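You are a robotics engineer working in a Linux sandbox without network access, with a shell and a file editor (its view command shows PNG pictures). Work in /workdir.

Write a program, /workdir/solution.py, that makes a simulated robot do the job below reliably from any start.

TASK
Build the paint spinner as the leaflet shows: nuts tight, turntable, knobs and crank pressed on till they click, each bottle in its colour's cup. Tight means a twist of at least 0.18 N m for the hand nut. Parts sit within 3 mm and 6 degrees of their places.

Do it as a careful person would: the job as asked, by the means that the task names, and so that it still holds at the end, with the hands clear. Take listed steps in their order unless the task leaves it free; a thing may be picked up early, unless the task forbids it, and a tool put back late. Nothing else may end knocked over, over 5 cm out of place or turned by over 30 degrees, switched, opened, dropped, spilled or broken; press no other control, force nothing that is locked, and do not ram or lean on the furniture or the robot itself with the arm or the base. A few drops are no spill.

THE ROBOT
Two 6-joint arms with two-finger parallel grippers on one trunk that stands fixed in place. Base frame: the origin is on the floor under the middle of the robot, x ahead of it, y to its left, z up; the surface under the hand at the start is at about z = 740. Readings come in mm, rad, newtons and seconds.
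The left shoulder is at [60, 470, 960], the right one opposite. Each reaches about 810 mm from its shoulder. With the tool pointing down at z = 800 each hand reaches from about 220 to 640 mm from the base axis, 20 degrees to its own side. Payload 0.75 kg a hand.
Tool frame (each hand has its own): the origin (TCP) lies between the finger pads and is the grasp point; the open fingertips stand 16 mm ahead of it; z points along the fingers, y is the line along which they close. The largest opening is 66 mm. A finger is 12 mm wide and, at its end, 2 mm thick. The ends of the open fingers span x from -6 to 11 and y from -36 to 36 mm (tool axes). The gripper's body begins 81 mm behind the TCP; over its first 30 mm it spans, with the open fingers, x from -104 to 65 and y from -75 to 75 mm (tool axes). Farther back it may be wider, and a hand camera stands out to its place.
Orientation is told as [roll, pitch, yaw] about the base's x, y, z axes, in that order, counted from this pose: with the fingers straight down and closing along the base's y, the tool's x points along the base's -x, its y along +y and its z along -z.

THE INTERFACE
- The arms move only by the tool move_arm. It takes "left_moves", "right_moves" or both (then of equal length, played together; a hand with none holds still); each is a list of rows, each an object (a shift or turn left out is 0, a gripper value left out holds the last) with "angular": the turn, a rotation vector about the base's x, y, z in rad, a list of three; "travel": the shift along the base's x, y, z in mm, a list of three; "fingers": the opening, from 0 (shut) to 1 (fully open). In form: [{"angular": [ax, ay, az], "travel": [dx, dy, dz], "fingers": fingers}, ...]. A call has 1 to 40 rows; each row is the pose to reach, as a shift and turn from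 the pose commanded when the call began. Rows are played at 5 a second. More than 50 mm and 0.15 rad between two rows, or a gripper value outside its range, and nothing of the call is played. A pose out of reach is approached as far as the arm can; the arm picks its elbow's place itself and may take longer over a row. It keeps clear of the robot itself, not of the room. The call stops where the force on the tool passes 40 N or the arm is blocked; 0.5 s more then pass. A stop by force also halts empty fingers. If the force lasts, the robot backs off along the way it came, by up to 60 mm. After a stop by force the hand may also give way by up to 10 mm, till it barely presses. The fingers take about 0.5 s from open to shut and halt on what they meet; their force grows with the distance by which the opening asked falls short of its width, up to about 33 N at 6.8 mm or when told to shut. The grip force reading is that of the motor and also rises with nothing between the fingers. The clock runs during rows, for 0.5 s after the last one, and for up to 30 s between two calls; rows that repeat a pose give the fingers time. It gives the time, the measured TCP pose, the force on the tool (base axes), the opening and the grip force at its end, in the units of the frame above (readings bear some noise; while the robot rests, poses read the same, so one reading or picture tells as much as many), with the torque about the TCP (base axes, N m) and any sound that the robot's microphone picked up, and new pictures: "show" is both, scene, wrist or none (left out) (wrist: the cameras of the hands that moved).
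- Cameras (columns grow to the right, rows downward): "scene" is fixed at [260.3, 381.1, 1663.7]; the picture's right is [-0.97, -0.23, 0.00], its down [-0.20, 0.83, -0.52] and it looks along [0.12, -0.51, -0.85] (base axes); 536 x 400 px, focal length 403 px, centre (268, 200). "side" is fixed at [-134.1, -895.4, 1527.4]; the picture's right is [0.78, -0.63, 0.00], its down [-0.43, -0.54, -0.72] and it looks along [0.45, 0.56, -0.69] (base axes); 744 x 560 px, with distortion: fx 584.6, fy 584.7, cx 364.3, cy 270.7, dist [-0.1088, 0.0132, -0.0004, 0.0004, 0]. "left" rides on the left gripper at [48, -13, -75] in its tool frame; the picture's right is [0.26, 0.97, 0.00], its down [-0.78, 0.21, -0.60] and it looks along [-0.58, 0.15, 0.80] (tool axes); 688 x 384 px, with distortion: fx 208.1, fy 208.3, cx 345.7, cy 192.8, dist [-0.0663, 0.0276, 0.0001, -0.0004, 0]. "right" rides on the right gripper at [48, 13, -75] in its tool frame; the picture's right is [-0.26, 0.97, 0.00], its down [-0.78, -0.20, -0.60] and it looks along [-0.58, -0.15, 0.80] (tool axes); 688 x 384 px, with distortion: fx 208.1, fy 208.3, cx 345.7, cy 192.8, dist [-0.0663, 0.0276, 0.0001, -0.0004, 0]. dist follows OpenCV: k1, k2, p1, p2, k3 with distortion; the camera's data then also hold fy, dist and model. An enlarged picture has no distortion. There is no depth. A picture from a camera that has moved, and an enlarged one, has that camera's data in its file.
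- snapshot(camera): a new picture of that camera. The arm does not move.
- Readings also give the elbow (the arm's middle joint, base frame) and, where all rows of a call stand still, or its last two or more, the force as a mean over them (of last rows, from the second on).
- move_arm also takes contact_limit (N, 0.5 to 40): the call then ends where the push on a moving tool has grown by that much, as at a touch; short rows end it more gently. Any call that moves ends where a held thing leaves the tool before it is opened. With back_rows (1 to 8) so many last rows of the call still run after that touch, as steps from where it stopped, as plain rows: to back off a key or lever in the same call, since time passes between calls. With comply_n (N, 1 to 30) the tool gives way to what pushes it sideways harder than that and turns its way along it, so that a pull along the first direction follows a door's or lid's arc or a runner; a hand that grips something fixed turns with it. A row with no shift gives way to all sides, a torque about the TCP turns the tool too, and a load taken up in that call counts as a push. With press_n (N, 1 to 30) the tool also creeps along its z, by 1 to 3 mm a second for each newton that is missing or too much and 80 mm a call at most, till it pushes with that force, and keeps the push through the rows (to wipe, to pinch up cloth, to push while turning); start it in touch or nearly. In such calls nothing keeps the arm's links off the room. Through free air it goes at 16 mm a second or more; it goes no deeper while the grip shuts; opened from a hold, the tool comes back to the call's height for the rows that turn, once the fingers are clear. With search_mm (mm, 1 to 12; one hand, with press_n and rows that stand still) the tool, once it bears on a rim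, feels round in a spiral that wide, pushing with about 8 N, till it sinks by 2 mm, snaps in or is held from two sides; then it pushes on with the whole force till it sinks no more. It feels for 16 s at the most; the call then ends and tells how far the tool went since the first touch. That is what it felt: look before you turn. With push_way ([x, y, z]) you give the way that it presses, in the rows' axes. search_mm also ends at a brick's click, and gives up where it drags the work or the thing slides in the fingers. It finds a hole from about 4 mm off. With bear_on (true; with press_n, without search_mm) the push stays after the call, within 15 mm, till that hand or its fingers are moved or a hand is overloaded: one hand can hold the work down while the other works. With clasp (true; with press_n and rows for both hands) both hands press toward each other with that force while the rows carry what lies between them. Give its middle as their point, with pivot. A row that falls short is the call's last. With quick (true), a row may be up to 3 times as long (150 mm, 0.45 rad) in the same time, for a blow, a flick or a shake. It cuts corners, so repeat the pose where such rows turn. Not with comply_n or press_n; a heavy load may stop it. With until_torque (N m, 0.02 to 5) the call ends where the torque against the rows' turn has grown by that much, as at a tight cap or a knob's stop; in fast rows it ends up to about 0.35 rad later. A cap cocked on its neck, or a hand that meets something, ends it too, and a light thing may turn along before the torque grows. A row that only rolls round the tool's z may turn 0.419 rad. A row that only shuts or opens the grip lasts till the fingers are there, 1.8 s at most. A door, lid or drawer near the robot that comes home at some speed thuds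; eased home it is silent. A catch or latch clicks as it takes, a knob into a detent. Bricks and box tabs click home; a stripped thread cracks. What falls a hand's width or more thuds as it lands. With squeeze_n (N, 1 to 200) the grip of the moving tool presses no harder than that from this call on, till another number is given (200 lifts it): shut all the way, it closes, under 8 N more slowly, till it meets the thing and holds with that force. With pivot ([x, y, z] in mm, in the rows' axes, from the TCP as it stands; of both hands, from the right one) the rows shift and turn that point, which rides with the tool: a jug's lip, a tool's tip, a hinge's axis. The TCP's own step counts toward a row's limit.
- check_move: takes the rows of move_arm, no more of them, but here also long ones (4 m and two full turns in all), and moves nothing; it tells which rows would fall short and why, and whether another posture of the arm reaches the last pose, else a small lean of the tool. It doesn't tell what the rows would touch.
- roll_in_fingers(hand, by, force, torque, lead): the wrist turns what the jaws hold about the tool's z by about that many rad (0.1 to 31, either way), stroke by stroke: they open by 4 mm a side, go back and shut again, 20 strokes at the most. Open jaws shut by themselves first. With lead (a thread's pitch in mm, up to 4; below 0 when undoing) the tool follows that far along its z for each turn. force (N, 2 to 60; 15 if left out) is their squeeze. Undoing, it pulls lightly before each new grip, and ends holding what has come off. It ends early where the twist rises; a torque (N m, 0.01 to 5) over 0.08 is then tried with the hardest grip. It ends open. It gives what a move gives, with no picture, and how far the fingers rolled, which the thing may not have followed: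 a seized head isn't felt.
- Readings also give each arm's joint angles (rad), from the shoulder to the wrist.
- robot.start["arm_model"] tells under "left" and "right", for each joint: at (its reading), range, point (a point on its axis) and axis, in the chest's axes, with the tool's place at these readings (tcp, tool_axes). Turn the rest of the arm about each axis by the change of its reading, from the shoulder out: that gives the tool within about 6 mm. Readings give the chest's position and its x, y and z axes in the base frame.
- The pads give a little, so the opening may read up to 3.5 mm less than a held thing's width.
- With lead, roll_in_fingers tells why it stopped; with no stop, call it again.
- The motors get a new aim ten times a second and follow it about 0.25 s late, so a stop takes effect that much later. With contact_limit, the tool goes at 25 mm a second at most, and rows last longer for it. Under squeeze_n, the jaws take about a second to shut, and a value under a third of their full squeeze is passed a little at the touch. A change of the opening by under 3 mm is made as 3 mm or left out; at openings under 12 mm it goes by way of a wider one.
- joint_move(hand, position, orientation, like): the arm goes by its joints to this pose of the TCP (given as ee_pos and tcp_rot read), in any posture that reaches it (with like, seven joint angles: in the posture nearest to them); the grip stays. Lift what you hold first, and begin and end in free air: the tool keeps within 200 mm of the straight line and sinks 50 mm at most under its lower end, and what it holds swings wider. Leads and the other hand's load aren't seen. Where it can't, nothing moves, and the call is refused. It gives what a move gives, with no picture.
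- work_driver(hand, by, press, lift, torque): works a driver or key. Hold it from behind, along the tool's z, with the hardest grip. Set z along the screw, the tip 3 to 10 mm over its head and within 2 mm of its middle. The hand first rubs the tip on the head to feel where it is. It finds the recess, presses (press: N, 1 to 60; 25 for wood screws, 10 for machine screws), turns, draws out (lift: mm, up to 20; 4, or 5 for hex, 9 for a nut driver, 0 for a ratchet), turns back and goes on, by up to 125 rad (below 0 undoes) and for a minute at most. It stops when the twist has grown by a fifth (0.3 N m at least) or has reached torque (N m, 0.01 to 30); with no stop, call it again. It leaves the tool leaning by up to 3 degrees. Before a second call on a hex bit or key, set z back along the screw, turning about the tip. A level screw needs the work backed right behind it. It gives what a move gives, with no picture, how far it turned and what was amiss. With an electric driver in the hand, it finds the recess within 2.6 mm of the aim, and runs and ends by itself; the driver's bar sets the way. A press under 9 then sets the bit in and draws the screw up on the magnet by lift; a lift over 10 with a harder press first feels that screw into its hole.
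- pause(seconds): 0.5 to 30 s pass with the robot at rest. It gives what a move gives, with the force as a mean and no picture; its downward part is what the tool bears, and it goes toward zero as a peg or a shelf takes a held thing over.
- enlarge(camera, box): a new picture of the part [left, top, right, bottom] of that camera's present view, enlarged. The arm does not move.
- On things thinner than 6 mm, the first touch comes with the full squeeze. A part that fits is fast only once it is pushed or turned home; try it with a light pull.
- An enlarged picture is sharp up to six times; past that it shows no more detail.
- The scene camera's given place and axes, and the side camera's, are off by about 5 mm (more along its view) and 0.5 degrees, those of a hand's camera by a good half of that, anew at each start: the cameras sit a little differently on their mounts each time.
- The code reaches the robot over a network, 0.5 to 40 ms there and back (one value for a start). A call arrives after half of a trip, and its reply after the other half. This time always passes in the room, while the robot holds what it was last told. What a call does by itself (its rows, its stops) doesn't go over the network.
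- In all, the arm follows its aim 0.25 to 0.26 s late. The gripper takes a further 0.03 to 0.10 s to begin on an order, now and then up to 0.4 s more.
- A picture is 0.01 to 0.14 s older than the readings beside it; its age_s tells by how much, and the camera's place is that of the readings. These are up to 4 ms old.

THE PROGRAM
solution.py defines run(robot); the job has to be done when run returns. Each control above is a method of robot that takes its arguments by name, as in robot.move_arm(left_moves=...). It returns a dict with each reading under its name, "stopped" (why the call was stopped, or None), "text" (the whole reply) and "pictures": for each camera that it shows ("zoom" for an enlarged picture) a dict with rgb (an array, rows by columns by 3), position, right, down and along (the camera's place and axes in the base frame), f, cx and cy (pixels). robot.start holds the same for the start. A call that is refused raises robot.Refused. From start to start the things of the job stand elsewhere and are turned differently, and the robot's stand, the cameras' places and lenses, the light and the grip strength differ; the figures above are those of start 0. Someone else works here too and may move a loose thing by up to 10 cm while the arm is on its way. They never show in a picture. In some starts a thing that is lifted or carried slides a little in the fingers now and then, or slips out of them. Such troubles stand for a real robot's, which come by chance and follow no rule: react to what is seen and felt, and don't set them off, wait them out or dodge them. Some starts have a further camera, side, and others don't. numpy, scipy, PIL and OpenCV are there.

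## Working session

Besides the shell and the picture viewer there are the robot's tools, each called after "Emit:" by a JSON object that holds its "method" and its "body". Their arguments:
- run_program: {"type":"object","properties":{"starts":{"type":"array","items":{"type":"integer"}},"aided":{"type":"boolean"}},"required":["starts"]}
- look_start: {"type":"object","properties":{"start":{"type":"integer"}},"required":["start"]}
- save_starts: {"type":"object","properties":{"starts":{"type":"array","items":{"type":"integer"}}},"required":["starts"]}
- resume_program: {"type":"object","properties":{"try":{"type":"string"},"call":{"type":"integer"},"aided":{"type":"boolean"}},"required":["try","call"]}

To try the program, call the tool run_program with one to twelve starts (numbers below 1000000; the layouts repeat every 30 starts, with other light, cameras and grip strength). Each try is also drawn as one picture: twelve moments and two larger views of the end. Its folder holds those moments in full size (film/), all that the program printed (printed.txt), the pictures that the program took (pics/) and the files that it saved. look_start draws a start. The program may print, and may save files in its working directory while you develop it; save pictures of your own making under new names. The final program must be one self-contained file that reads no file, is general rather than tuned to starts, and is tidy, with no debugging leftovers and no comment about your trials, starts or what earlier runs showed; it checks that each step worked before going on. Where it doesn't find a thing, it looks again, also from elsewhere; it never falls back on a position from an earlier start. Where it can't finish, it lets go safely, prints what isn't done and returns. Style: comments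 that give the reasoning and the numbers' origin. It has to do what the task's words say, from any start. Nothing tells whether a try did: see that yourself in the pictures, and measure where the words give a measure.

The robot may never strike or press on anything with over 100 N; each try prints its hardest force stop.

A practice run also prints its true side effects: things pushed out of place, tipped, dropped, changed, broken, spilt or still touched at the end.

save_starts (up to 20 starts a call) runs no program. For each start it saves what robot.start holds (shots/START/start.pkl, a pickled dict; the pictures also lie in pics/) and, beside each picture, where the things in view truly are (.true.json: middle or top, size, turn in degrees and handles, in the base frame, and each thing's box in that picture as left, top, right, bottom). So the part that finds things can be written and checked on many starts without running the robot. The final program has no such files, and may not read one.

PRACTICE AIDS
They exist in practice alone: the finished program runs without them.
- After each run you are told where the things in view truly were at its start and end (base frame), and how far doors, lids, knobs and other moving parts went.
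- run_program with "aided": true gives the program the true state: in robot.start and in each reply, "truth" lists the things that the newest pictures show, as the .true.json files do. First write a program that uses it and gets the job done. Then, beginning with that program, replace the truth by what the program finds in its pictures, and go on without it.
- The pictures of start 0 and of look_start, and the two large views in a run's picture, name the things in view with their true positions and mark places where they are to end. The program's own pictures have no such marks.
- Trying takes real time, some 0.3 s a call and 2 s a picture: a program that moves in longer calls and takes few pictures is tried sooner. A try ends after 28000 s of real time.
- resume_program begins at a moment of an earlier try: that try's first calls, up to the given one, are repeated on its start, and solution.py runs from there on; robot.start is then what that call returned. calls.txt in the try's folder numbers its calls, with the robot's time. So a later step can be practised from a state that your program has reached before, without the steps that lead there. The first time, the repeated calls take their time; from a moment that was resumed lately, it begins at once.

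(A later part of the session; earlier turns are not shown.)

```bash
cd /workdir && cat src/i_plan.py && cat src/h_room.py && cat exp/e7.py && cat exp/d3.py
```

```text
# ---------------------------------------------------------------------------------------------
# Planning: how to hold a part so that the hand can reach, and has room, both where the part is
# and where it goes. A part that is too far away or lies badly is set down on the way.
# ---------------------------------------------------------------------------------------------

class Grip(NamedTuple):
    width: float            # between the pads
    heights: tuple          # where on the part the pads may sit
    floor: float            # how low on it the fingertips may go while it stands
    squeeze: float          # N
    leans: int = 90         # how far the hand may lean from the part's axis, in degrees
    radius: float = 0.0     # for a wall: how far from the axis it is,
    slope: float = 0.0      # and how far it leans outward, in degrees
    slack: float = 6.0      # the gap at each pad while the hand is open


GRIPS = {
    "crank gear": Grip(18.6, (38,), 12, 25, 60), "double gear": Grip(19.7, (27.5,), 22.2, 30, 60),
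    "spindle": Grip(15.9, (42,), 23.5, 25, 120), "spacer": Grip(18, (24, 17, 9), 2, 20, 150),
    "bridge": Grip(46.2, (2.9,), -5, 33, 40, slack=4.5), "nut": Grip(25.2, (10.5,), 2, 25, 60),
    "turntable": Grip(16.8, (12.5,), 4.5, 30, 60), "knob": Grip(26, (13.5,), 6, 30, 100),
    "crank": Grip(21.1, (9.5,), 1.5, 30, 60), "grip": Grip(15.7, (16, 21, 10), 2, 30, 150, slack=5),
    "guard": Grip(3.2, (34,), -99, 33, 50, 71.9, 9.5), "dish": Grip(0.6, (10.5,), -99, 7, 30, 50.8, 45, 4.2),
    **{colour + " bottle": Grip(23.8, (34, 41, 18), 2, 10, 160) for colour in CUPS},
}
LIFT = 60.0         # a hand has to be able to rise this far from where it works
RESERVE = np.array([0.1, 0.15, 0.25, 0.2, 0.15, 0.3])        # rad: what each joint may need for a part that sits 4 degrees askew
DETOUR = 2.5        # the cost of setting a part down on the way: that of a lean of 55 degrees


def opening_for(kind):
    return GRIPS[kind].width + 2 * GRIPS[kind].slack


@cache
def holds(kind):
    """The tool's poses in the part's frame, and how much worse each is than a straight, deep hold.
    The hand leans about the line along which it closes, so that both pads lie flat on the part."""
    grip, found = GRIPS[kind], []
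    depths = (12,) if kind == "dish" else (3,) if grip.radius else (3, 10, 12.5, 14.3)
    turns = (0, 180) if grip.radius or kind in NOT_ROUND else (0,)
    # Each site: how far along the part, how high, the floor there, the hand's turn, and a cost.
    sites = [(0, height, grip.floor, turn, 0.1 * k) for k, height in enumerate(grip.heights) for turn in turns]
    if kind == "bridge":            # anywhere between the collar and the crank's hole
        sites += [(along, *site[1:4], (along / 50) ** 2) for along in (30, -20, 50) for site in sites]
    if kind == "crank":             # above its arm, the hub can be held from any side
        sites += [(0, 13, 9.3, turn, 1) for turn in range(30, 360, 30)]
    # Leaning the other way by over 20 degrees, the camera would be too low to see over a wall.
    leans = np.radians(range(-grip.leans, (20 if grip.radius else grip.leans) + 1, 10))
    for (along, height, floor, turn, cost), lean in product(sites, leans):
        height += 3 * (kind == "guard" and lean < -0.8)         # else the inner finger would lie on the rim
        least = TIP - (height - floor - 7 * abs(np.sin(lean))) / np.cos(lean) if abs(lean) < 1.3 else 0
        for depth in {max(least, depth) for depth in depths}:
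            if depth < TIP - 1.4:
                R = rx(-np.radians(grip.slope)) @ rz(np.radians(turn)) @ ry(-lean) @ DOWN
                found.append((pose(R, (along, grip.radius, height)) @ shift(-1, 0, -depth),
                              cost + min((lean / 0.6) ** 2, 2 + abs(lean)) + 0.3 * (depth / 12.5) ** 6))
    return np.array([G for G, _ in found]), np.array([cost for _, cost in found])


def alike(kind, M):
    """The poses in which a part looks the same as in M; the first has its y level."""
    if kind in NOT_ROUND:
        return M[None]
    return M @ pose(rz(np.arctan2(-M[2, 1], -M[2, 0]))) @ SPINS


def effort(arm, room, poses, opening, lift=LIFT):
    """How awkward each of an array of tool poses is: infinite if out of reach or in something."""
    flat = poses.reshape(-1, 4, 4)
    q, risen = arm.joints_for(flat), arm.joints_for(raised(flat, lift))
    good = within_range(q) & within_range(risen)
    clear = np.where(good, 0.0, -1.0)
    for points in (hand_points(opening)[::17], hand_points(opening)):       # a few points rule most poses out
        for some in np.array_split(np.flatnonzero(clear >= 0), good.sum() // 150 + 1):
            clear[some] = room.clearance(flat[some], points)
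    reserve = (np.minimum(np.minimum(q, risen) - JOINT_LOW, JOINT_HIGH - np.maximum(q, risen)) / RESERVE).min(1)
    cost = (0.4 * ramp(q[:, 2], 0.8, 0.46) + 0.12 * q[:, 3] ** 2 + ramp(q[:, 4], 0.6, 0.2) + 0.03 * q[:, 5] ** 2
            + 4 * ramp(reserve, 1, 0) ** 2 + 1.5 * ramp(clear, 5, 0) ** 2 + 0.3 * ramp(clear, 12, 4))
    return np.where(clear >= 0, cost, np.inf).reshape(poses.shape[:-2])


def with_spare(cost, steps):
    """The costs for a hand that also has to be able to turn so many of SPINS' steps each way."""
    return np.max([np.roll(cost, k, -1) for k in range(-steps, steps + 1)], axis=0)


def free_spots(room, usable, kind, shoulders, count, band=(370, 550)):
    """Flat, bare places for a part, with room round them and within a band of distances from these shoulders."""
    radius = SHAPES[kind].size / 2 * (0.9 if GRIPS[kind].radius else 1) + 5
    X = MAP_PLACES
    heights = np.where((room.heights == PEG_TOP) & (kind == "guard"), MAT, room.heights)    # it may stand on a peg
    overhang = radius - 28 if GRIPS[kind].radius else 0         # a wide, flat foot may jut out over a mat's edge
    flat = np.maximum(*(np.minimum(distance_to((heights > floor) | ~usable), distance_to(heights != floor) + overhang)
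                        for floor in (TABLE, MAT)))
    worth = np.minimum(distance_to(room.heights > PEG_TOP) - radius, 70) + np.minimum(distance_to(room.heights > MAT), radius + 15)
    for shoulder in shoulders:
        reach = np.linalg.norm(X - shoulder[:2], axis=-1)
        outside = abs(reach - np.clip(reach, *band))
        worth -= outside * 90 / np.ptp(band) + (outside / 20) ** 2
    worth[flat < radius] = -np.inf
    spots = []
    while len(spots) < count and worth.max() > -np.inf:
        cell = np.unravel_index(worth.argmax(), MAP_SIZE)
        spots.append(np.r_[X[cell], heights[cell]])
        worth[np.linalg.norm(X - X[cell], axis=-1) < 50] = -np.inf
    return spots


def stops_for(part, M, room, usable):
    """Poses in which a part can be set down on its way."""
    kind, stops = part.kind, []
    if kind == "bridge" and tilt_of(M) < 0.12:                      # back on its rails, turned end for end
        stops.append(M @ pose(rz(np.pi)))
    wishes = [(SHOULDER.values(), 3)] + [([shoulder], 2) for shoulder in SHOULDER.values()]
    for shoulder in SHOULDER.values():      # a hand that is stretched out flat can only come a little nearer
        reach = np.linalg.norm((part.middle - shoulder)[:2])
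        if 660 < reach < 850:
            wishes += [([shoulder], 2, (reach - nearer - 20, reach - nearer)) for nearer in (45, 90)]
    for wish in wishes:
        for k, spot in enumerate(free_spots(room, usable, kind, *wish)):
            stops += [resting(kind, 0, yaw, spot) for yaw in np.radians(range(0, 360, 30 if kind in NOT_ROUND else 360))]
            if tilt_of(M) > 1 and 90 in RESTS[kind] and k == 0:
                stops += [resting(kind, 90, yaw, spot) for yaw in np.radians(range(0, 360, 45))]
    return stops


class Move(NamedTuple):
    cost: float             # of the whole way to the seat
    arm: Arm
    hold: np.ndarray        # the tool in the frame of the part as it lies
    stop: np.ndarray        # where the part is set down; None for its seat


def plan(arms, part, room, usable, seat_cost, surcharge, avoid=()):
    """The first move of the cheapest way for a part to its seat, or None. seat_cost(arm, holds) tells what
    each hold costs there, surcharge is added to a way with no stop, and avoid lists tool poses that failed."""
    kind, opening = part.kind, opening_for(part.kind)
    G, own = holds(kind)
    X = part.points
    lowest = X[X[:, 2] < X[:, 2].min() + 1]
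    floor = np.median(np.minimum(room.heights[cells(lowest)], MAT))     # surer than the part's height in a picture
    M = raised(part.M, max(floor - X[:, 2].min(), 0) + (kind == "bridge") * 1.5)
    tools = alike(kind, M)[None] @ G[:, None]
    worry = sum(3 * ramp(np.linalg.norm(tools[..., :3, :3] - N[:3, :3], axis=(-2, -1)), 1.0, 0.3) for N in avoid)
    here = np.array([effort(arm, room, tools, opening) + worry for arm in arms])
    leave = here.min(2) + own                                           # for each arm and hold
    arrive = np.array([seat_cost(arm, G) for arm in arms])
    options = [(leave + arrive + surcharge, None)]
    if options[0][0].min() > DETOUR + 1:
        stops = stops_for(part, M, room, usable)
        there = np.array([[effort(arm, room, alike(kind, N)[None] @ G[:, None], opening).min(1) for arm in arms]
                          for N in stops]).reshape(len(stops), len(arms), len(G))
        onward = (there + own + arrive).min((1, 2))                     # from each stop to the seat
        second = np.array([(there + own + cost).min((1, 2)) + DETOUR + rest for cost, rest in zip(there, onward)])
        options += [(leave + cost + DETOUR + rest, N)
                    for N, cost, rest in zip(stops, there, np.minimum(onward, second.min(0, initial=np.inf)))]
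    cost, stop = min(options, key=lambda option: option[0].min())
    if cost.min() == np.inf:
        return None
    k, hold = np.unravel_index(cost.argmin(), cost.shape)
    return Move(cost.min(), arms[k], inv(M) @ tools[hold, here[k, hold].argmin()], stop)


# ---------------------------------------------------------------------------------------------
# The leaflet's steps.
# ---------------------------------------------------------------------------------------------

class Step(NamedTuple):
    kind: str
    host: str               # the part that it goes on
    seat: tuple             # its foot's place on the host
    entry: float            # how far above the seat it first has to fit
    free: float             # below this height nothing but a crooked hold or a gear's teeth can hold it up
    spare: int = 0          # how many of SPINS' steps the hand has to be able to turn there, each way


SPACER_TOP, BRIDGE_TOP = 33.9, 39.7
THREAD_END = 37.0           # the posts have a small step there
STEPS = [
    Step("crank gear", "base", (CRANK_X, PIN_Y, 0), PIN_TOP, 20),
    Step("double gear", "base", (DOUBLE_X, PIN_Y, 0), PIN_TOP, 20, 1),
    Step("spindle", "base", (SPINDLE_X, PIN_Y, 0), PIN_TOP, 20, 1),
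    *(Step("spacer", "base", (x, PIN_Y, 0), POST_TOP, THREAD_END - 3) for x in (-POST_X, POST_X)),
    Step("bridge", "base", (0, PIN_Y, SPACER_TOP), POST_TOP - SPACER_TOP, 1.5),
    *(Step("nut", "base", (x, PIN_Y, BRIDGE_TOP), POST_TOP - BRIDGE_TOP, 10.5, 1) for x in (-POST_X, POST_X)),
    Step("guard", "bridge", (SPINDLE_X, 0, 5.8), 6.2, 3),
    Step("turntable", "spindle", (0, 0, 54), 9.8, 5.5),
    Step("dish", "turntable", (0, 0, 4.1), 16.6, 12),
    Step("knob", "turntable", (0, 0, 5.5), 15.2, 9),
    Step("crank", "crank gear", (0, 0, 50.7), 9.3, 5),
    Step("grip", "crank", (THROW, 0, 9.3), 11.7, 6.5),
    *(Step(colour + " bottle", "base", (*CUPS[colour], 0.5), CUP_TOP - 0.5, 4.5) for colour in CUPS),
]
# The finger under the dish's rim can't go down into the guard: the dish is let go on the hub, this
# far above its seat and with the held side (its +y) tipped up.
DISH_RELEASE = shift(z=9) @ pose(rx(np.radians(12)))


def seats_for(step, host, base):
    """The poses in which the hand may leave a part on its host, and a cost for each."""
    seat = pose(base[:3, :3], apply(host, step.seat))
    if step.kind == "bridge":
        return seat[None], np.zeros(1)
    if step.kind == "crank":        # it turns freely, but the leaflet shows it pointing along the base
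        return seat @ SPINS, 2 * abs(wrap(np.arange(len(SPINS)) * SPIN))
    return seat @ SPINS @ (DISH_RELEASE if step.kind == "dish" else np.eye(4)), np.zeros(len(SPINS))


def seat_costs(arm, room, step, seats, G):
    """For each hold and each of the seat's poses."""
    poses, extra = seats
    tools = poses[None] @ G[:, None]
    flat = ramp(np.arccos(np.clip(-tools[..., 2, 2], -1, 1)), 0.9, 1.05)      # a level view tells the seat's distance poorly
    return with_spare(effort(arm, room, tools, opening_for(step.kind)), step.spare) + extra + 5 * flat


# ---------------------------------------------------------------------------------------------
# A map of the table, and of how much room there is above it.
# ---------------------------------------------------------------------------------------------

CELL, MAP_CORNER, MAP_SIZE = 2.0, np.array([40.0, -1100]), (460, 850)
MAP_PLACES = MAP_CORNER + np.stack(np.indices(MAP_SIZE), -1) * CELL
CHART_HEIGHT = 752.0        # every loose part has some of its colour at about this height
PEG_TOP = 758.0             # the wooden pegs on the mats
UNSEEN = 1000.0             # nothing on the table is higher than the leaflet, at 985
STAND, ARM_FOOT = (186, 610, 840), 100      # a front corner of the robot's stand; the radius of each arm's foot
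LEVELS = np.r_[740:752:1, 752:790:2, 790:860:4, 860:1020:15].astype(float)


class Part:
    """A part whose pose rides with its carrier: a hand, the base or nothing."""

    def __init__(self, kind, M):
        self.kind, self.shape, self.carrier, self.local = kind, SHAPES[kind], None, M

    @property
    def M(self):
        return self.local if self.carrier is None else self.carrier.M @ self.local

    def put(self, M, carrier):
        self.carrier, self.local = carrier, M if carrier is None else inv(carrier.M) @ M

    @property
    def middle(self):
        return apply(self.M, self.shape.middle)

    @property
    def points(self):
        return apply(self.M, self.shape.points)


def cells(X):
    return tuple(np.clip((X[..., k] - MAP_CORNER[k]) / CELL + 0.5, 0, MAP_SIZE[k] - 1).astype(int) for k in (0, 1))


def distance_to(mask):
    return np.minimum(cv2.distanceTransform((~mask).astype(np.uint8), cv2.DIST_L2, 5), 1e4) * CELL


def patch_areas(mask):
    """For each cell, the area of the patch that it belongs to."""
    _, labels, stats, _ = cv2.connectedComponentsWithStats(mask.astype(np.uint8))
    return stats[labels, cv2.CC_STAT_AREA] * CELL ** 2 * mask


def footprint(X):
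    """The cells under the convex hull of these points."""
    hull = cv2.convexHull(np.stack(cells(X)[::-1], -1).astype(np.int32))
    return cv2.fillConvexPoly(np.zeros(MAP_SIZE, np.uint8), hull, 1) > 0


def map_to_picture(view, z):
    lens = np.array([[view.f, 0, view.centre[0]], [0, view.f, view.centre[1]], [0, 0, 1]])
    return lens @ view.pose[:3, :3].T @ np.c_[(0, CELL, 0), (CELL, 0, 0), np.r_[MAP_CORNER, z] - view.eye]


def laid_flat(view, image, z):
    """A view's image on the map's grid, as if all that it shows lay at this height."""
    return cv2.warpPerspective((image * (1 - view.hidden)).astype(np.float32), map_to_picture(view, z),
                               MAP_SIZE[::-1], flags=cv2.INTER_LINEAR | cv2.WARP_INVERSE_MAP)


def colour_chart(views, colours):
    """For each colour, the share of the views that show it at each cell. Tall things that only
    look like parts, such as the leaflet's drawings, fall on other cells in each view."""
    seen, chart = 0, dict.fromkeys(colours, 0)
    for view in views:
        seen = seen + laid_flat(view, 1, CHART_HEIGHT)
        for colour in colours:
            chart[colour] = chart[colour] + laid_flat(view, view.colour(colour), CHART_HEIGHT)
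        view.maps.clear()
    return {colour: total / np.maximum(seen, 2.5) for colour, total in chart.items()}


def height_map(views, chart, parts):
    """The heights of all but the parts. Nothing stands in the way of a ray that ends on bare
    table, on a mat or on a known part; two views have to agree on that."""
    steps = np.array([CHART_HEIGHT, 765, 780, 800, 825, 855, 900, 950])
    passes = np.zeros((len(steps),) + MAP_SIZE, np.float32)
    mats = patch_areas(chart["mat"] > 0.5) > 5000               # the leaflet has small patches of their grey
    near_mats = (distance_to(mats) < 25).astype(np.float32)
    for view in views:
        mat = view.colour("mat") * cv2.warpPerspective(near_mats, map_to_picture(view, MAT), tuple(view.size))
        bare = (view.colour("wood") + mat > 0.4).astype(np.uint8)
        for part in parts:
            outline = cv2.convexHull(np.clip(view.project(part.points[::3]), -2e4, 2e4).astype(np.int32))
            cv2.polylines(cv2.fillConvexPoly(bare, outline, 1), [outline], True, 1, 7)
        specks = np.ones((int(9 * view.f / (view.eye[2] - TABLE)) | 1,) * 2)        # paint, print and borders
        bare = cv2.morphologyEx(cv2.morphologyEx(bare, cv2.MORPH_OPEN, np.ones((3, 3))), cv2.MORPH_CLOSE, specks)
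        passes += np.maximum.accumulate([laid_flat(view, bare, z) for z in steps])
        view.maps.clear()
    heights = np.r_[steps, UNSEEN][(passes < 1.5).sum(0)].astype(np.float32)
    wood = patch_areas(chart["wood"] > 0.3)
    pegs = (wood > 0) & (wood < 1200) & ~np.any([footprint(part.points) for part in parts], axis=0)
    low = np.where(distance_to(mats) < distance_to(wood >= 1200) + CELL, np.where(pegs, PEG_TOP, MAT), TABLE)
    laid_out = np.concatenate([MAP_PLACES[mats]] + [part.points[::20, :2] for part in parts])
    across = np.linalg.eigh(np.cov(laid_out.T))[1][:, 0]
    across *= np.sign(across[0])
    in_front = MAP_PLACES @ across < np.percentile(laid_out @ across, 20)       # the table's edge and the gap before it
    heights = np.where((heights == CHART_HEIGHT) | in_front | (distance_to(mats) < 12), low, heights).astype(np.float32)
    heights[(abs(MAP_PLACES) < STAND[:2]).all(-1)] = STAND[2]
    for shoulder in SHOULDER.values():
        cv2.circle(heights, [int(k) for k in cells(shoulder)[::-1]], int(ARM_FOOT / CELL), UNSEEN, -1)
    return heights


def with_margin(X, margin):
    return np.c_[X, np.broadcast_to(margin, len(X))]


@cache
def hand_points(opening):
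    """Points on the hand, each with the margin that it needs: rows of x, y, z, margin."""
    fingers = np.concatenate(finger_points(opening, np.r_[16:-20:-3, -20:-71:-8]))
    body = [with_margin(box_points(low, high, spacing), spacing / 2)
            for (low, high), spacing in zip(HAND_BOXES, (14, 9, 18, 14, 18, 20))]
    return np.concatenate([with_margin(fingers, 1 + 0.05 * (TIP - fingers[:, 2]))] + body)


class Room:
    """Tells how far points are, sideways, from whatever is higher than they."""

    def __init__(self, heights, parts):
        self.heights = heights.copy()
        for part in parts:
            X = part.points
            np.maximum.at(self.heights, cells(X), np.maximum(X[:, 2], heights[cells(X)] + 1))   # it may have been seen too low
        self.field = np.zeros((len(LEVELS) + 1,) + MAP_SIZE, np.uint8)      # in quarters of a mm
        for k, level in enumerate(LEVELS):
            self.field[k + 1] = np.minimum(4 * distance_to(self.heights > level), 255)

    def clearance(self, poses, points):
        """The least room round the points, beyond their margins, at each of the poses."""
        X = points[:, :3] @ np.swapaxes(poses[:, :3, :3], 1, 2) + poses[:, None, :3, 3]
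        level = np.searchsorted(LEVELS, X[..., 2] - points[:, 3] + 1)     # the fingertips may just touch the table
        return (self.field[(level, *cells(X))] / 4 - CELL / 2 - points[:, 3]).min(1)
def run(robot):
    robot=Rec(robot);robot.job=job=Job(robot)
    job.survey();job.fitted['base']=job.base
    for p in job.parts: note('found',p.kind,p.middle,np.degrees(tilt_of(p.M)))
    print('parts',len(job.parts),'t',ST['t'])
    drive(robot,job)
exec(open('/workdir/exp/vw.py').read())
run='019_start113';job=load(run,0);L=pickle.load(open(f'/workdir/runs/{run}/log.pkl','rb'))
ns=[n+1 for n,x in enumerate(L) if x[0]=='enlarge' and 127<n+1<145][:4];print(ns)
views=[view_of(run,n,job,L) for n in ns]
ims=[(np.clip(v.rgb*v.arm.balance,0,1)**0.8*255).astype(np.uint8)[:,:,::-1] for v in views]
cv2.imwrite('/workdir/v/a.jpg',np.vstack([np.hstack(ims[:2]),np.hstack(ims[2:])]))
part=[p for p in job.parts if p.kind=='crank gear'][0];colour=part.shape.colour
chart=colour_chart(views,{colour,'wood','mat'})
known=[o.points for o in job.parts if o is not part and o.shape.colour==colour]+[apply(job.base.M, apply(shift(*place), SHAPES["knob"].points)) for place in CUPS.values()]
taken = distance_to(np.any([footprint(X) for X in known], axis=0)) < 3
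on_table = cv2.blur((chart["wood"] + chart["mat"]).astype(np.float32), (121, 121)) > 0.15
for place in blobs(chart[colour]*(on_table&~taken),part.kind):
    best=views_of(views,place,part.shape.size+10,3)
    for v in best[:2]:
        m,M=recognise(v,part.kind,place,8+part.shape.size/5)
        print(place,m,M[:3,3],np.degrees(tilt_of(M)),[merit_of([view], part.shape, sharpen([view], part.shape, M, belief(0.03, 2))) for view in best])
```

```bash
cd /workdir && cat exp/dbg.py && cat exp/vw.py && cat exp/ed.py && cat build.sh res.sh
```

```text
import pickle,os,time,traceback
np.set_printoptions(precision=2,suppress=True,linewidth=2200)
LOG=open('log.txt','w');ST={'n':0,'t':0,'k':0}
def _f(a): return '%.2f'%a if isinstance(a,(float,np.floating)) else str(a)
def note(*a): LOG.write('# %d %.0fs '%(ST['n'],ST['t'])+' '.join(map(_f,a))+'\n');LOG.flush()
class Rec:
    def __init__(s,r): s.r=r;s.start=r.start;s.Refused=r.Refused;s.log=[];s.job=None
    def __getattr__(s,n):
        def f(**k):
            ST['n']+=1
            o=getattr(s.r,n)(**k);ST['t']=o.get('t',ST['t'])
            if n!='enlarge':
                h=k.get('hand') or ('left' if 'left_moves' in k else 'right');a=[x for x in s.job.arms if x.side==h][0]
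                R=Rotation.from_euler("xyz",o[h+"_tcp_rot"]).as_matrix()@DOWN;M=forward(h,inverse(h,pose(R,o[h+'_ee_pos']))+a.offset)
                rows=k.get(h+'_moves',[]);opt={x:y for x,y in k.items() if not x.endswith('_moves') and x!='push_way'}
                known=('stop','t:','left_','right_','chest','left joints','right joints')
                extra=' | '.join(l for l in o['text'].split('\n') if l.strip() and not l.startswith(known))
                fr=__import__('sys')._getframe(1);st=[]
                while fr and len(st)<6: st.append(fr.f_code.co_name);fr=fr.f_back
                st=[x for x in st if x not in('send','follow','move','run','carry_out','w')]
                LOG.write('%d %.0fs %s %s r%d %s p%s F%s M%s w%.1f g%.0f %s %s %s\n'%(ST['n'],ST['t'],h[0],'<'.join(st[:2]),len(rows),rows and np.round(rows[-1]['travel'],1),np.round(M[:3,3],1),np.round(o.get(h+'_mean force',o[h+'_force'])),np.array(o[h+'_moment']),o[h+'_grip_width'],o[h+'_finger_force'],opt or '',(o['stopped'] or '')[:110],extra[:420]));LOG.flush()
            s.log.append((n,k,{a:b for a,b in o.items() if a not in('pictures','truth')}));return o
        return f
def overlay(v,items,name,others=()):
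    im=(np.clip(v.rgb*v.arm.balance,0,1)**0.8*255).astype(np.uint8)
    for sh,M in items:
        E=Edges(v,sh,M,others,spacing=7)
        for u,o in zip(E.uv,E.outline): cv2.circle(im,tuple(np.round(u*16).astype(int)),14,(0,255,0) if o else (0,255,255),-1,cv2.LINE_AA,4)
    ST['k']+=1;cv2.imwrite('o%04d_%03d_%s.jpg'%(ST['n'],ST['k'],name.replace(' ','_')),im[:,:,::-1])
_see=Bench.see
def w(self,views,part,*a,**k):
    M0=part.M;m=_see(self,views,part,*a,**k);d=difference(part.M,M0)
    note('see',part.kind,__import__('sys')._getframe(1).f_code.co_name,m,'d',np.degrees(d[:3]),d[3:],'at',part.M[:3,3],'tilt',np.degrees(tilt_of(part.M)))
    overlay(views[0],[(part.shape,part.M)],part.kind,self.in_front(part));return m
Bench.see=w
_sb=Builder.see_base
def w(self,view,*a):
    M0=self.base.M
    try: m=_sb(self,view,*a)
    finally: overlay(view,[(BASE,self.base.M)],'base',self.in_front(self.base))
    d=difference(self.base.M,M0);note('see base',__import__('sys')._getframe(1).f_code.co_name,m,'d',np.degrees(d[:3]),d[3:]);return m
Builder.see_base=w
_sh=Builder.see_host
def w(self,arm,host,X):
    views=_sh(self,arm,host,X)
    if host is self.base: overlay(views[1],[(FITTINGS,self.base.M)],'pin',self.in_front(self.base))
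    return views
Builder.see_host=w
ARMK=('offset','squeeze','command','told_mount','mount','mount_doubt','balance','woods','lens','q','width')
def checkpoint(job,name):
    th=job.things();car=lambda p:None if p.carrier is None else p.carrier.side if isinstance(p.carrier,Arm) else th.index(p.carrier)
    rest={k:v for k,v in vars(job).items() if k not in('robot','arms','right','left','base','parts','fitted')}
    d=dict(n=ST['n'],arms=[{k:getattr(a,k) for k in ARMK} for a in job.arms],parts=[(p.kind,p.local,car(p)) for p in th],fitted={k:th.index(p) for k,p in job.fitted.items()},rest=rest)
    import gzip;pickle.dump(d,gzip.open('ck_%s.pkl'%name,'wb',1));note('CHECKPOINT',name)
def drive(robot,job,first=0,last=99):
    for k,step in list(enumerate(job.steps()))[first:last]:
        checkpoint(job,str(k))
        try: job.carry_out(step)
        except Exception as e:
            note(traceback.format_exc());print(step.kind,repr(e)[:150])
            if any(a.load for a in job.arms) or k<6: break
    try: job.withdraw()
    except Exception: note(traceback.format_exc())
    pickle.dump(robot.log,open('log.pkl','wb'))
def resume(robot,run,k,last=99):
    robot=Rec(robot);robot.job=job=Job.__new__(Job);restore(job,f'/workdir/runs/{run}/ck_{k}.pkl',robot);drive(robot,job,k,last)
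def restore(job,fn,robot):
    import gzip;d=pickle.load(gzip.open(fn,'rb'));job.robot=robot;job.arms=[]
    for side,e in zip(('right','left'),d['arms']):
        a=Arm.__new__(Arm);vars(a).update(e);a.robot,a.side,a.load,a.reply,a.clicks=robot,side,None,{'text':''},0;job.arms.append(a)
    job.right,job.left=job.arms;th=[Part(k,M) for k,M,_ in d['parts']]
    for p,(_,_,c) in zip(th,d['parts']):
        if isinstance(c,str): p.carrier=getattr(job,c);p.carrier.load=p
        elif c is not None: p.carrier=th[c]
    job.base,job.parts=th[0],th[1:];job.fitted={k:th[i] for k,i in d['fitted'].items()};vars(job).update(d['rest']);ST['n']=d['n']
__name__='x';exec(open('/workdir/exp/pl.py').read())
import re,glob,json,gzip
def view_of(run,n,job,L):
    name,k,o=L[n-1];assert name=='enlarge',name
    f=sorted(glob.glob(f'/workdir/runs/{run}/pics/*zoom.json'),key=lambda f:int(f.split('/')[-1].split('_')[0]))[sum(x[0]=='enlarge' for x in L[:n])-1];pic=json.load(open(f));pic['rgb']=cv2.imread(f[:-5]+'.png')[:,:,::-1]
    arm=getattr(job,k['camera']);arm.width=[x for x in L[:n] if x[0]=='move_arm'][-1][2][arm.side+'_grip_width']
    arm.q=inverse(arm.side,camera_pose(pic)@inv(arm.told_mount));return View(pic,arm)
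def seen(kind,where,runs):
    for run in runs:
        job=load(run,0);L=pickle.load(open(f'/workdir/runs/{run}/log.pkl','rb'))
        for l in open(f'/workdir/runs/{run}/log.txt'):
            m=re.match(r'# (\d+) \S+ see (.*%s) (%s) (\S+) .* at \[(.*)\] tilt (\S+)'%(kind,where),l)
            if m and float(m[6])<4: yield run,int(m[1]),m[2],m[3],float(m[4]),view_of(run,int(m[1]),job,L),shift(*map(float,m[5].split()))
def sub(fn, a, b):
    s=open('/workdir/src/'+fn).read(); assert s.count(a)==1,(fn,a,s.count(a)); open('/workdir/src/'+fn,'w').write(s.replace(a,b))
def between(fn, a, z, b):
    s=open('/workdir/src/'+fn).read(); i=s.index(a); j=s.index(z,i) if z else len(s); open('/workdir/src/'+fn,'w').write(s[:i]+b+s[j:])
#!/bin/bash
# usage: build.sh [experiment files...]
cd /workdir; cat $(cat src/ORDER) "$@" > solution.py; python3 -m py_compile solution.py && python3 lint.py && wc -l solution.py
#!/bin/bash
# res.sh run checkpoint [last]: builds a solution that resumes there, prints the call number
cd /workdir; echo "def run(robot): resume(robot,'$1',$2,${3:-99})" > exp/r.py; ./build.sh exp/dbg.py exp/r.py; grep "CHECKPOINT $2$" runs/$1/log.txt
```

```bash
cd /workdir && cat src/c_parts.py | head -150
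```

```text
# ---------------------------------------------------------------------------------------------
# The kit. Sizes (mm) and colours were measured in the hand cameras' pictures. A part's frame has
# its origin in the middle of its foot and z along its axis.
# ---------------------------------------------------------------------------------------------

TABLE, MAT, PLATE = 740.0, 746.0, 749.0     # heights of the table, the parts' mats and the base's top
WOOD = np.array([160, 135, 98], np.float32)     # the table's colour, by which the cameras are balanced
HUES = {        # hue and its half width in degrees, least saturation
    "red": (358, 12, 0.34), "orange": (24, 7, 0.56), "yellow": (49, 8, 0.52), "green": (125, 22, 0.3),
    "teal": (175, 14, 0.3), "blue": (215, 15, 0.36), "purple": (268, 16, 0.26), "pink": (340, 11, 0.22),
}


def ramp(x, zero, one):
    return np.clip((x - zero) / (one - zero), 0, 1)


def colour_match(name, h, s, v):
    band = lambda middle, half: ramp(abs(wrap(h - middle, 360)), half + 6, half - 2)
    if name in HUES:
        middle, half, least = HUES[name]
        return band(middle, half) * ramp(s, least - 0.06, least + 0.06) * ramp(v, 0.05, 0.1)
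    blueness = s * np.cos(np.radians(h - 218))
    if name == "plate":
        return ramp(v, 0.68, 0.6) * ramp(v, 0.15, 0.2) * ramp(blueness, -0.06, 0) * ramp(s, 0.35, 0.25)
    if name == "white":
        return ramp(s, 0.32, 0.26) * ramp(v + 0.12 * band(45, 22), 0.5, 0.58)
    if name == "black":
        return np.maximum(ramp(v, 0.48, 0.38) * ramp(s, 0.15, 0.1), ramp(v, 0.19, 0.14) * ramp(s, 0.4, 0.3))
    if name == "wood":
        return band(36, 5) * ramp(s, 0.22, 0.28) * ramp(s, 0.58, 0.52) * ramp(v, 0.15, 0.22)
    if name == "mat":
        return band(12, 16) * ramp(s, 0.09, 0.13) * ramp(s, 0.32, 0.26) * ramp(v, 0.12, 0.18) * ramp(v, 0.62, 0.55)
    return 0 * h


PIN_Y = 10.1                                    # the pins and posts stand in a row along the base's x
CRANK_X, DOUBLE_X, SPINDLE_X, POST_X = 75.3, 15.1, -45.1, 137.5
PIN_TOP, POST_TOP, CUP_TOP = 28.2, 54.5, 17.5
THROW = 29.4                                    # from the crank's hub to its pin
CUPS = {"red": (48.2, -63), "yellow": (90.3, -63), "blue": (132.4, -63)}
WHEEL = [(41.6, 3.1), (45, 2.1), (47.3, 0.82)]      # the flanks of the 30-tooth wheels
PINION = [(11.6, 2.16), (15, 2.29), (17.5, 0.84)]   # and of the 10-tooth pinions


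def rod(r, z0, z1, bevel):
    return [(r, z0), (r, z1 - bevel), (r - bevel, z1), (0, z1)]


def fittings(shape):
    """Adds what stands on the base's plate."""
    for x in (CRANK_X, DOUBLE_X, SPINDLE_X):
        shape.lathe(rod(3, 0, PIN_TOP, 1.6), "steel", (x, PIN_Y), skip=(0, 1))
    for x in (-POST_X, POST_X):
        shape.lathe(rod(3, 0, POST_TOP, 1.3), "steel", (x, PIN_Y), skip=(0, 1))
    for colour, place in CUPS.items():
        shape.lathe([(15.8, 0), (15.8, CUP_TOP), (12.6, CUP_TOP), (12.6, 0)], colour, place, skip=(3,))
    return shape


def bridge_shape():
    shape = Shape().block((-150, -23.1, 0), (150, 23.1, 5.8), "green")
    shape.lathe([(12.55, 5.8), (12.55, 12), (8.1, 12), (8.1, 7)], "green", (SPINDLE_X, 0), skip=(3,))
    for x, r in ((CRANK_X, 10.15), (-POST_X, 3.1), (POST_X, 3.1)):
        shape.lathe([(r + 1, 5.82), (r, 5.82), (r, 5.5)], "green", (x, 0), skip=(0, 2))
    return shape


def nut_shape():
    shape = Shape().teeth(12, [(12, 3.08), (12.8, 0.3)], 4.4, 14.2, "black")
    shape.lathe([(12.3, 4.4), (12.3, 13.9)], "black", skip=(0, 1)).lathe([(0, 0), (8, 0), (8, 4.4)], "black", skip=(1, 2))
    return shape.lathe([(5, 14.9), (3.25, 14.9), (3.25, 12)], "black", skip=(0, 2))


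def bottle_shape(colour):
    return (Shape().lathe([(0, 0), (11, 0), (11.9, 1), (11.9, 46), (7.6, 51.7)], colour, skip=(4,))
            .lathe([(7.6, 51.7), (7.6, 61), (4, 61), (1.9, 75), (0, 75)], "white"))


BASE, FITTINGS = fittings(Shape().sheet(154.7, 84.8, "plate")), fittings(Shape())
SHAPES = {
    "base": BASE,
    "crank gear": Shape().teeth(30, WHEEL, 2.2, 10, "red")
    .lathe([(9.3, 10), (9.3, 50.6), (8.7, 51.2)] + rod(6, 51.2, 60, 0.8), "red"),
    "double gear": Shape().teeth(30, WHEEL, 13.5, 21.2, "yellow")
    .lathe([(9.85, 21.2), (9.85, 32.7), (3.2, 32.7), (3.2, 21.2)], "yellow", skip=(3,))
    .lathe([(0, 0), (11.5, 0), (11.5, 13.5)], "yellow", skip=(1, 2)),
    "spindle": Shape().teeth(10, PINION, 11.9, 21.8, "blue").lathe([(0, 0), (10.4, 0), (10.4, 11.9)], "blue", skip=(2,))
    .lathe([(7.95, 21.8), (7.95, 52.9), (7.35, 53.5)] + rod(5.4, 53.5, 63.8, 0.8), "blue"),
    "spacer": Shape().lathe([(3.4, 0), (8.6, 0), (9, 0.5), (9, 33.3), (8.6, 33.8), (3.4, 33.8), (3.4, 0)], "white", skip=(2, 3)),
    "bridge": bridge_shape(),
    "nut": nut_shape(),
    "guard": Shape().lathe([(13.6, 0), (67.6, 0), (75.1, 44), (71.9, 44), (65.2, 3), (13.6, 3), (13.6, 0)], "teal"),
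    "turntable": Shape().lathe([(0, 0), (38, 0), (38, 3), (8.75, 3), (8, 20.7), (0, 20.7)], "purple"),
    "dish": Shape().lathe([(9.5, 0.3), (40.9, 0), (54.3, 14), (40.7, 0.6), (9.5, 0.3)], "white", skip=(1,)),
    "knob": Shape().lathe([(0, 0), (18.05, 0), (18.05, 2), (13, 2), (13, 20.6), (12.05, 22.55), (0, 22.55)], "pink"),
    "crank": Shape().lathe([(0, 0)] + rod(10.55, 0, 16.6, 1), "orange").block((8, -7.55, 0), (35.9, 7.55, 8.3), "orange")
    .lathe(rod(4, 8.3, 21, 0.6), "orange", (THROW, 0)),
    "grip": Shape().lathe([(4.6, 8), (4.6, 0), (6.9, 0), (7.85, 1), (7.85, 25.4), (6.8, 27.4), (0, 27.4)], "black", skip=(0,)),
    **{colour + " bottle": bottle_shape(colour) for colour in CUPS},
}


# The ways in which each part can rest, as turns from upright about its y (or x) in degrees: the
# faces of its convex hull that have its centre of mass above them.
RESTS = {
    "crank gear": [0], "double gear": [0], "spindle": [0, 105], "spacer": [0, 90], "bridge": [0, (18, 0), (-18, 0)],
    "nut": [0, 35], "guard": [0], "turntable": [0], "dish": [0], "knob": [0, 104], "crank": [0, (90, 0), (-90, 0)],
    "grip": [0, 90], **{colour + " bottle": [0, 90] for colour in CUPS},
}
NOT_ROUND = ("bridge", "crank")
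KIT = list(RESTS) + ["spacer", "nut"]


def resting(kind, rest, yaw, place):
    """The pose of a part that rests so, with its middle over the place."""
    shape = SHAPES[kind]
    about_x, about_y = np.radians(rest if isinstance(rest, tuple) else (0, rest))
    R = rz(yaw) @ ry(about_y) @ rx(about_x)
    return pose(R, place - np.r_[(R @ shape.middle)[:2], (shape.points @ R[2]).min()])


# A finger's sections, from its silhouettes in the other hand's camera: z, least and greatest x,
# and how far it reaches outward from its pad. Then the rest of the hand, as boxes.
TIP = 16.0
SPLAY = 0.1         # the inner faces part by so much a side for each mm from the tip
FINGER = np.array([(TIP, -6, 8, 2.5), (6, -7, 11, 6.5), (-14, -14, 15, 15.5), (-34, -22, 20, 23.5),
                   (-49, -28, 28, 26), (-70, -21, 21, 27)])
HAND_BOXES = [((-35, -78, -97), (25, 78, -71)), ((40, -24, -90), (65, 24, -69)), ((-42, -28, -132), (20, 28, -71)),
              ((-118, -28, -125), (-85, 28, -93)), ((-85, -28, -130), (-42, 28, -103)), ((-42, -42, -230), (42, 42, -143))]


def finger_points(opening, heights):
    """Points round both fingers at these values of the tool's z."""
    low, high, thick = (np.interp(-np.asarray(heights), -FINGER[:, 0], FINGER[:, k]) for k in (1, 2, 3))
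    inner = SPLAY * (TIP - np.asarray(heights))
    ring = [np.c_[low + (high - low) * along, opening / 2 + inner + (thick - inner) * out, heights]
            for along in (0, 0.33, 0.67, 1) for out in (0, 0.5, 1) if along in (0, 1) or out != 0.5]
    return np.concatenate(ring), np.concatenate(ring) * (1, -1, 1)


def finger_shape(opening):
    shape = Shape()
    for (z1, *_), (z0, low, high, thick) in zip(FINGER[:-1], FINGER[1:]):
        inner, outer = opening / 2 + SPLAY * (TIP - z1), opening / 2 + thick
        shape.block((low, inner, z0), (high, outer, z1), "black").block((low, -outer, z0), (high, -inner, z1), "black")
    return shape
```

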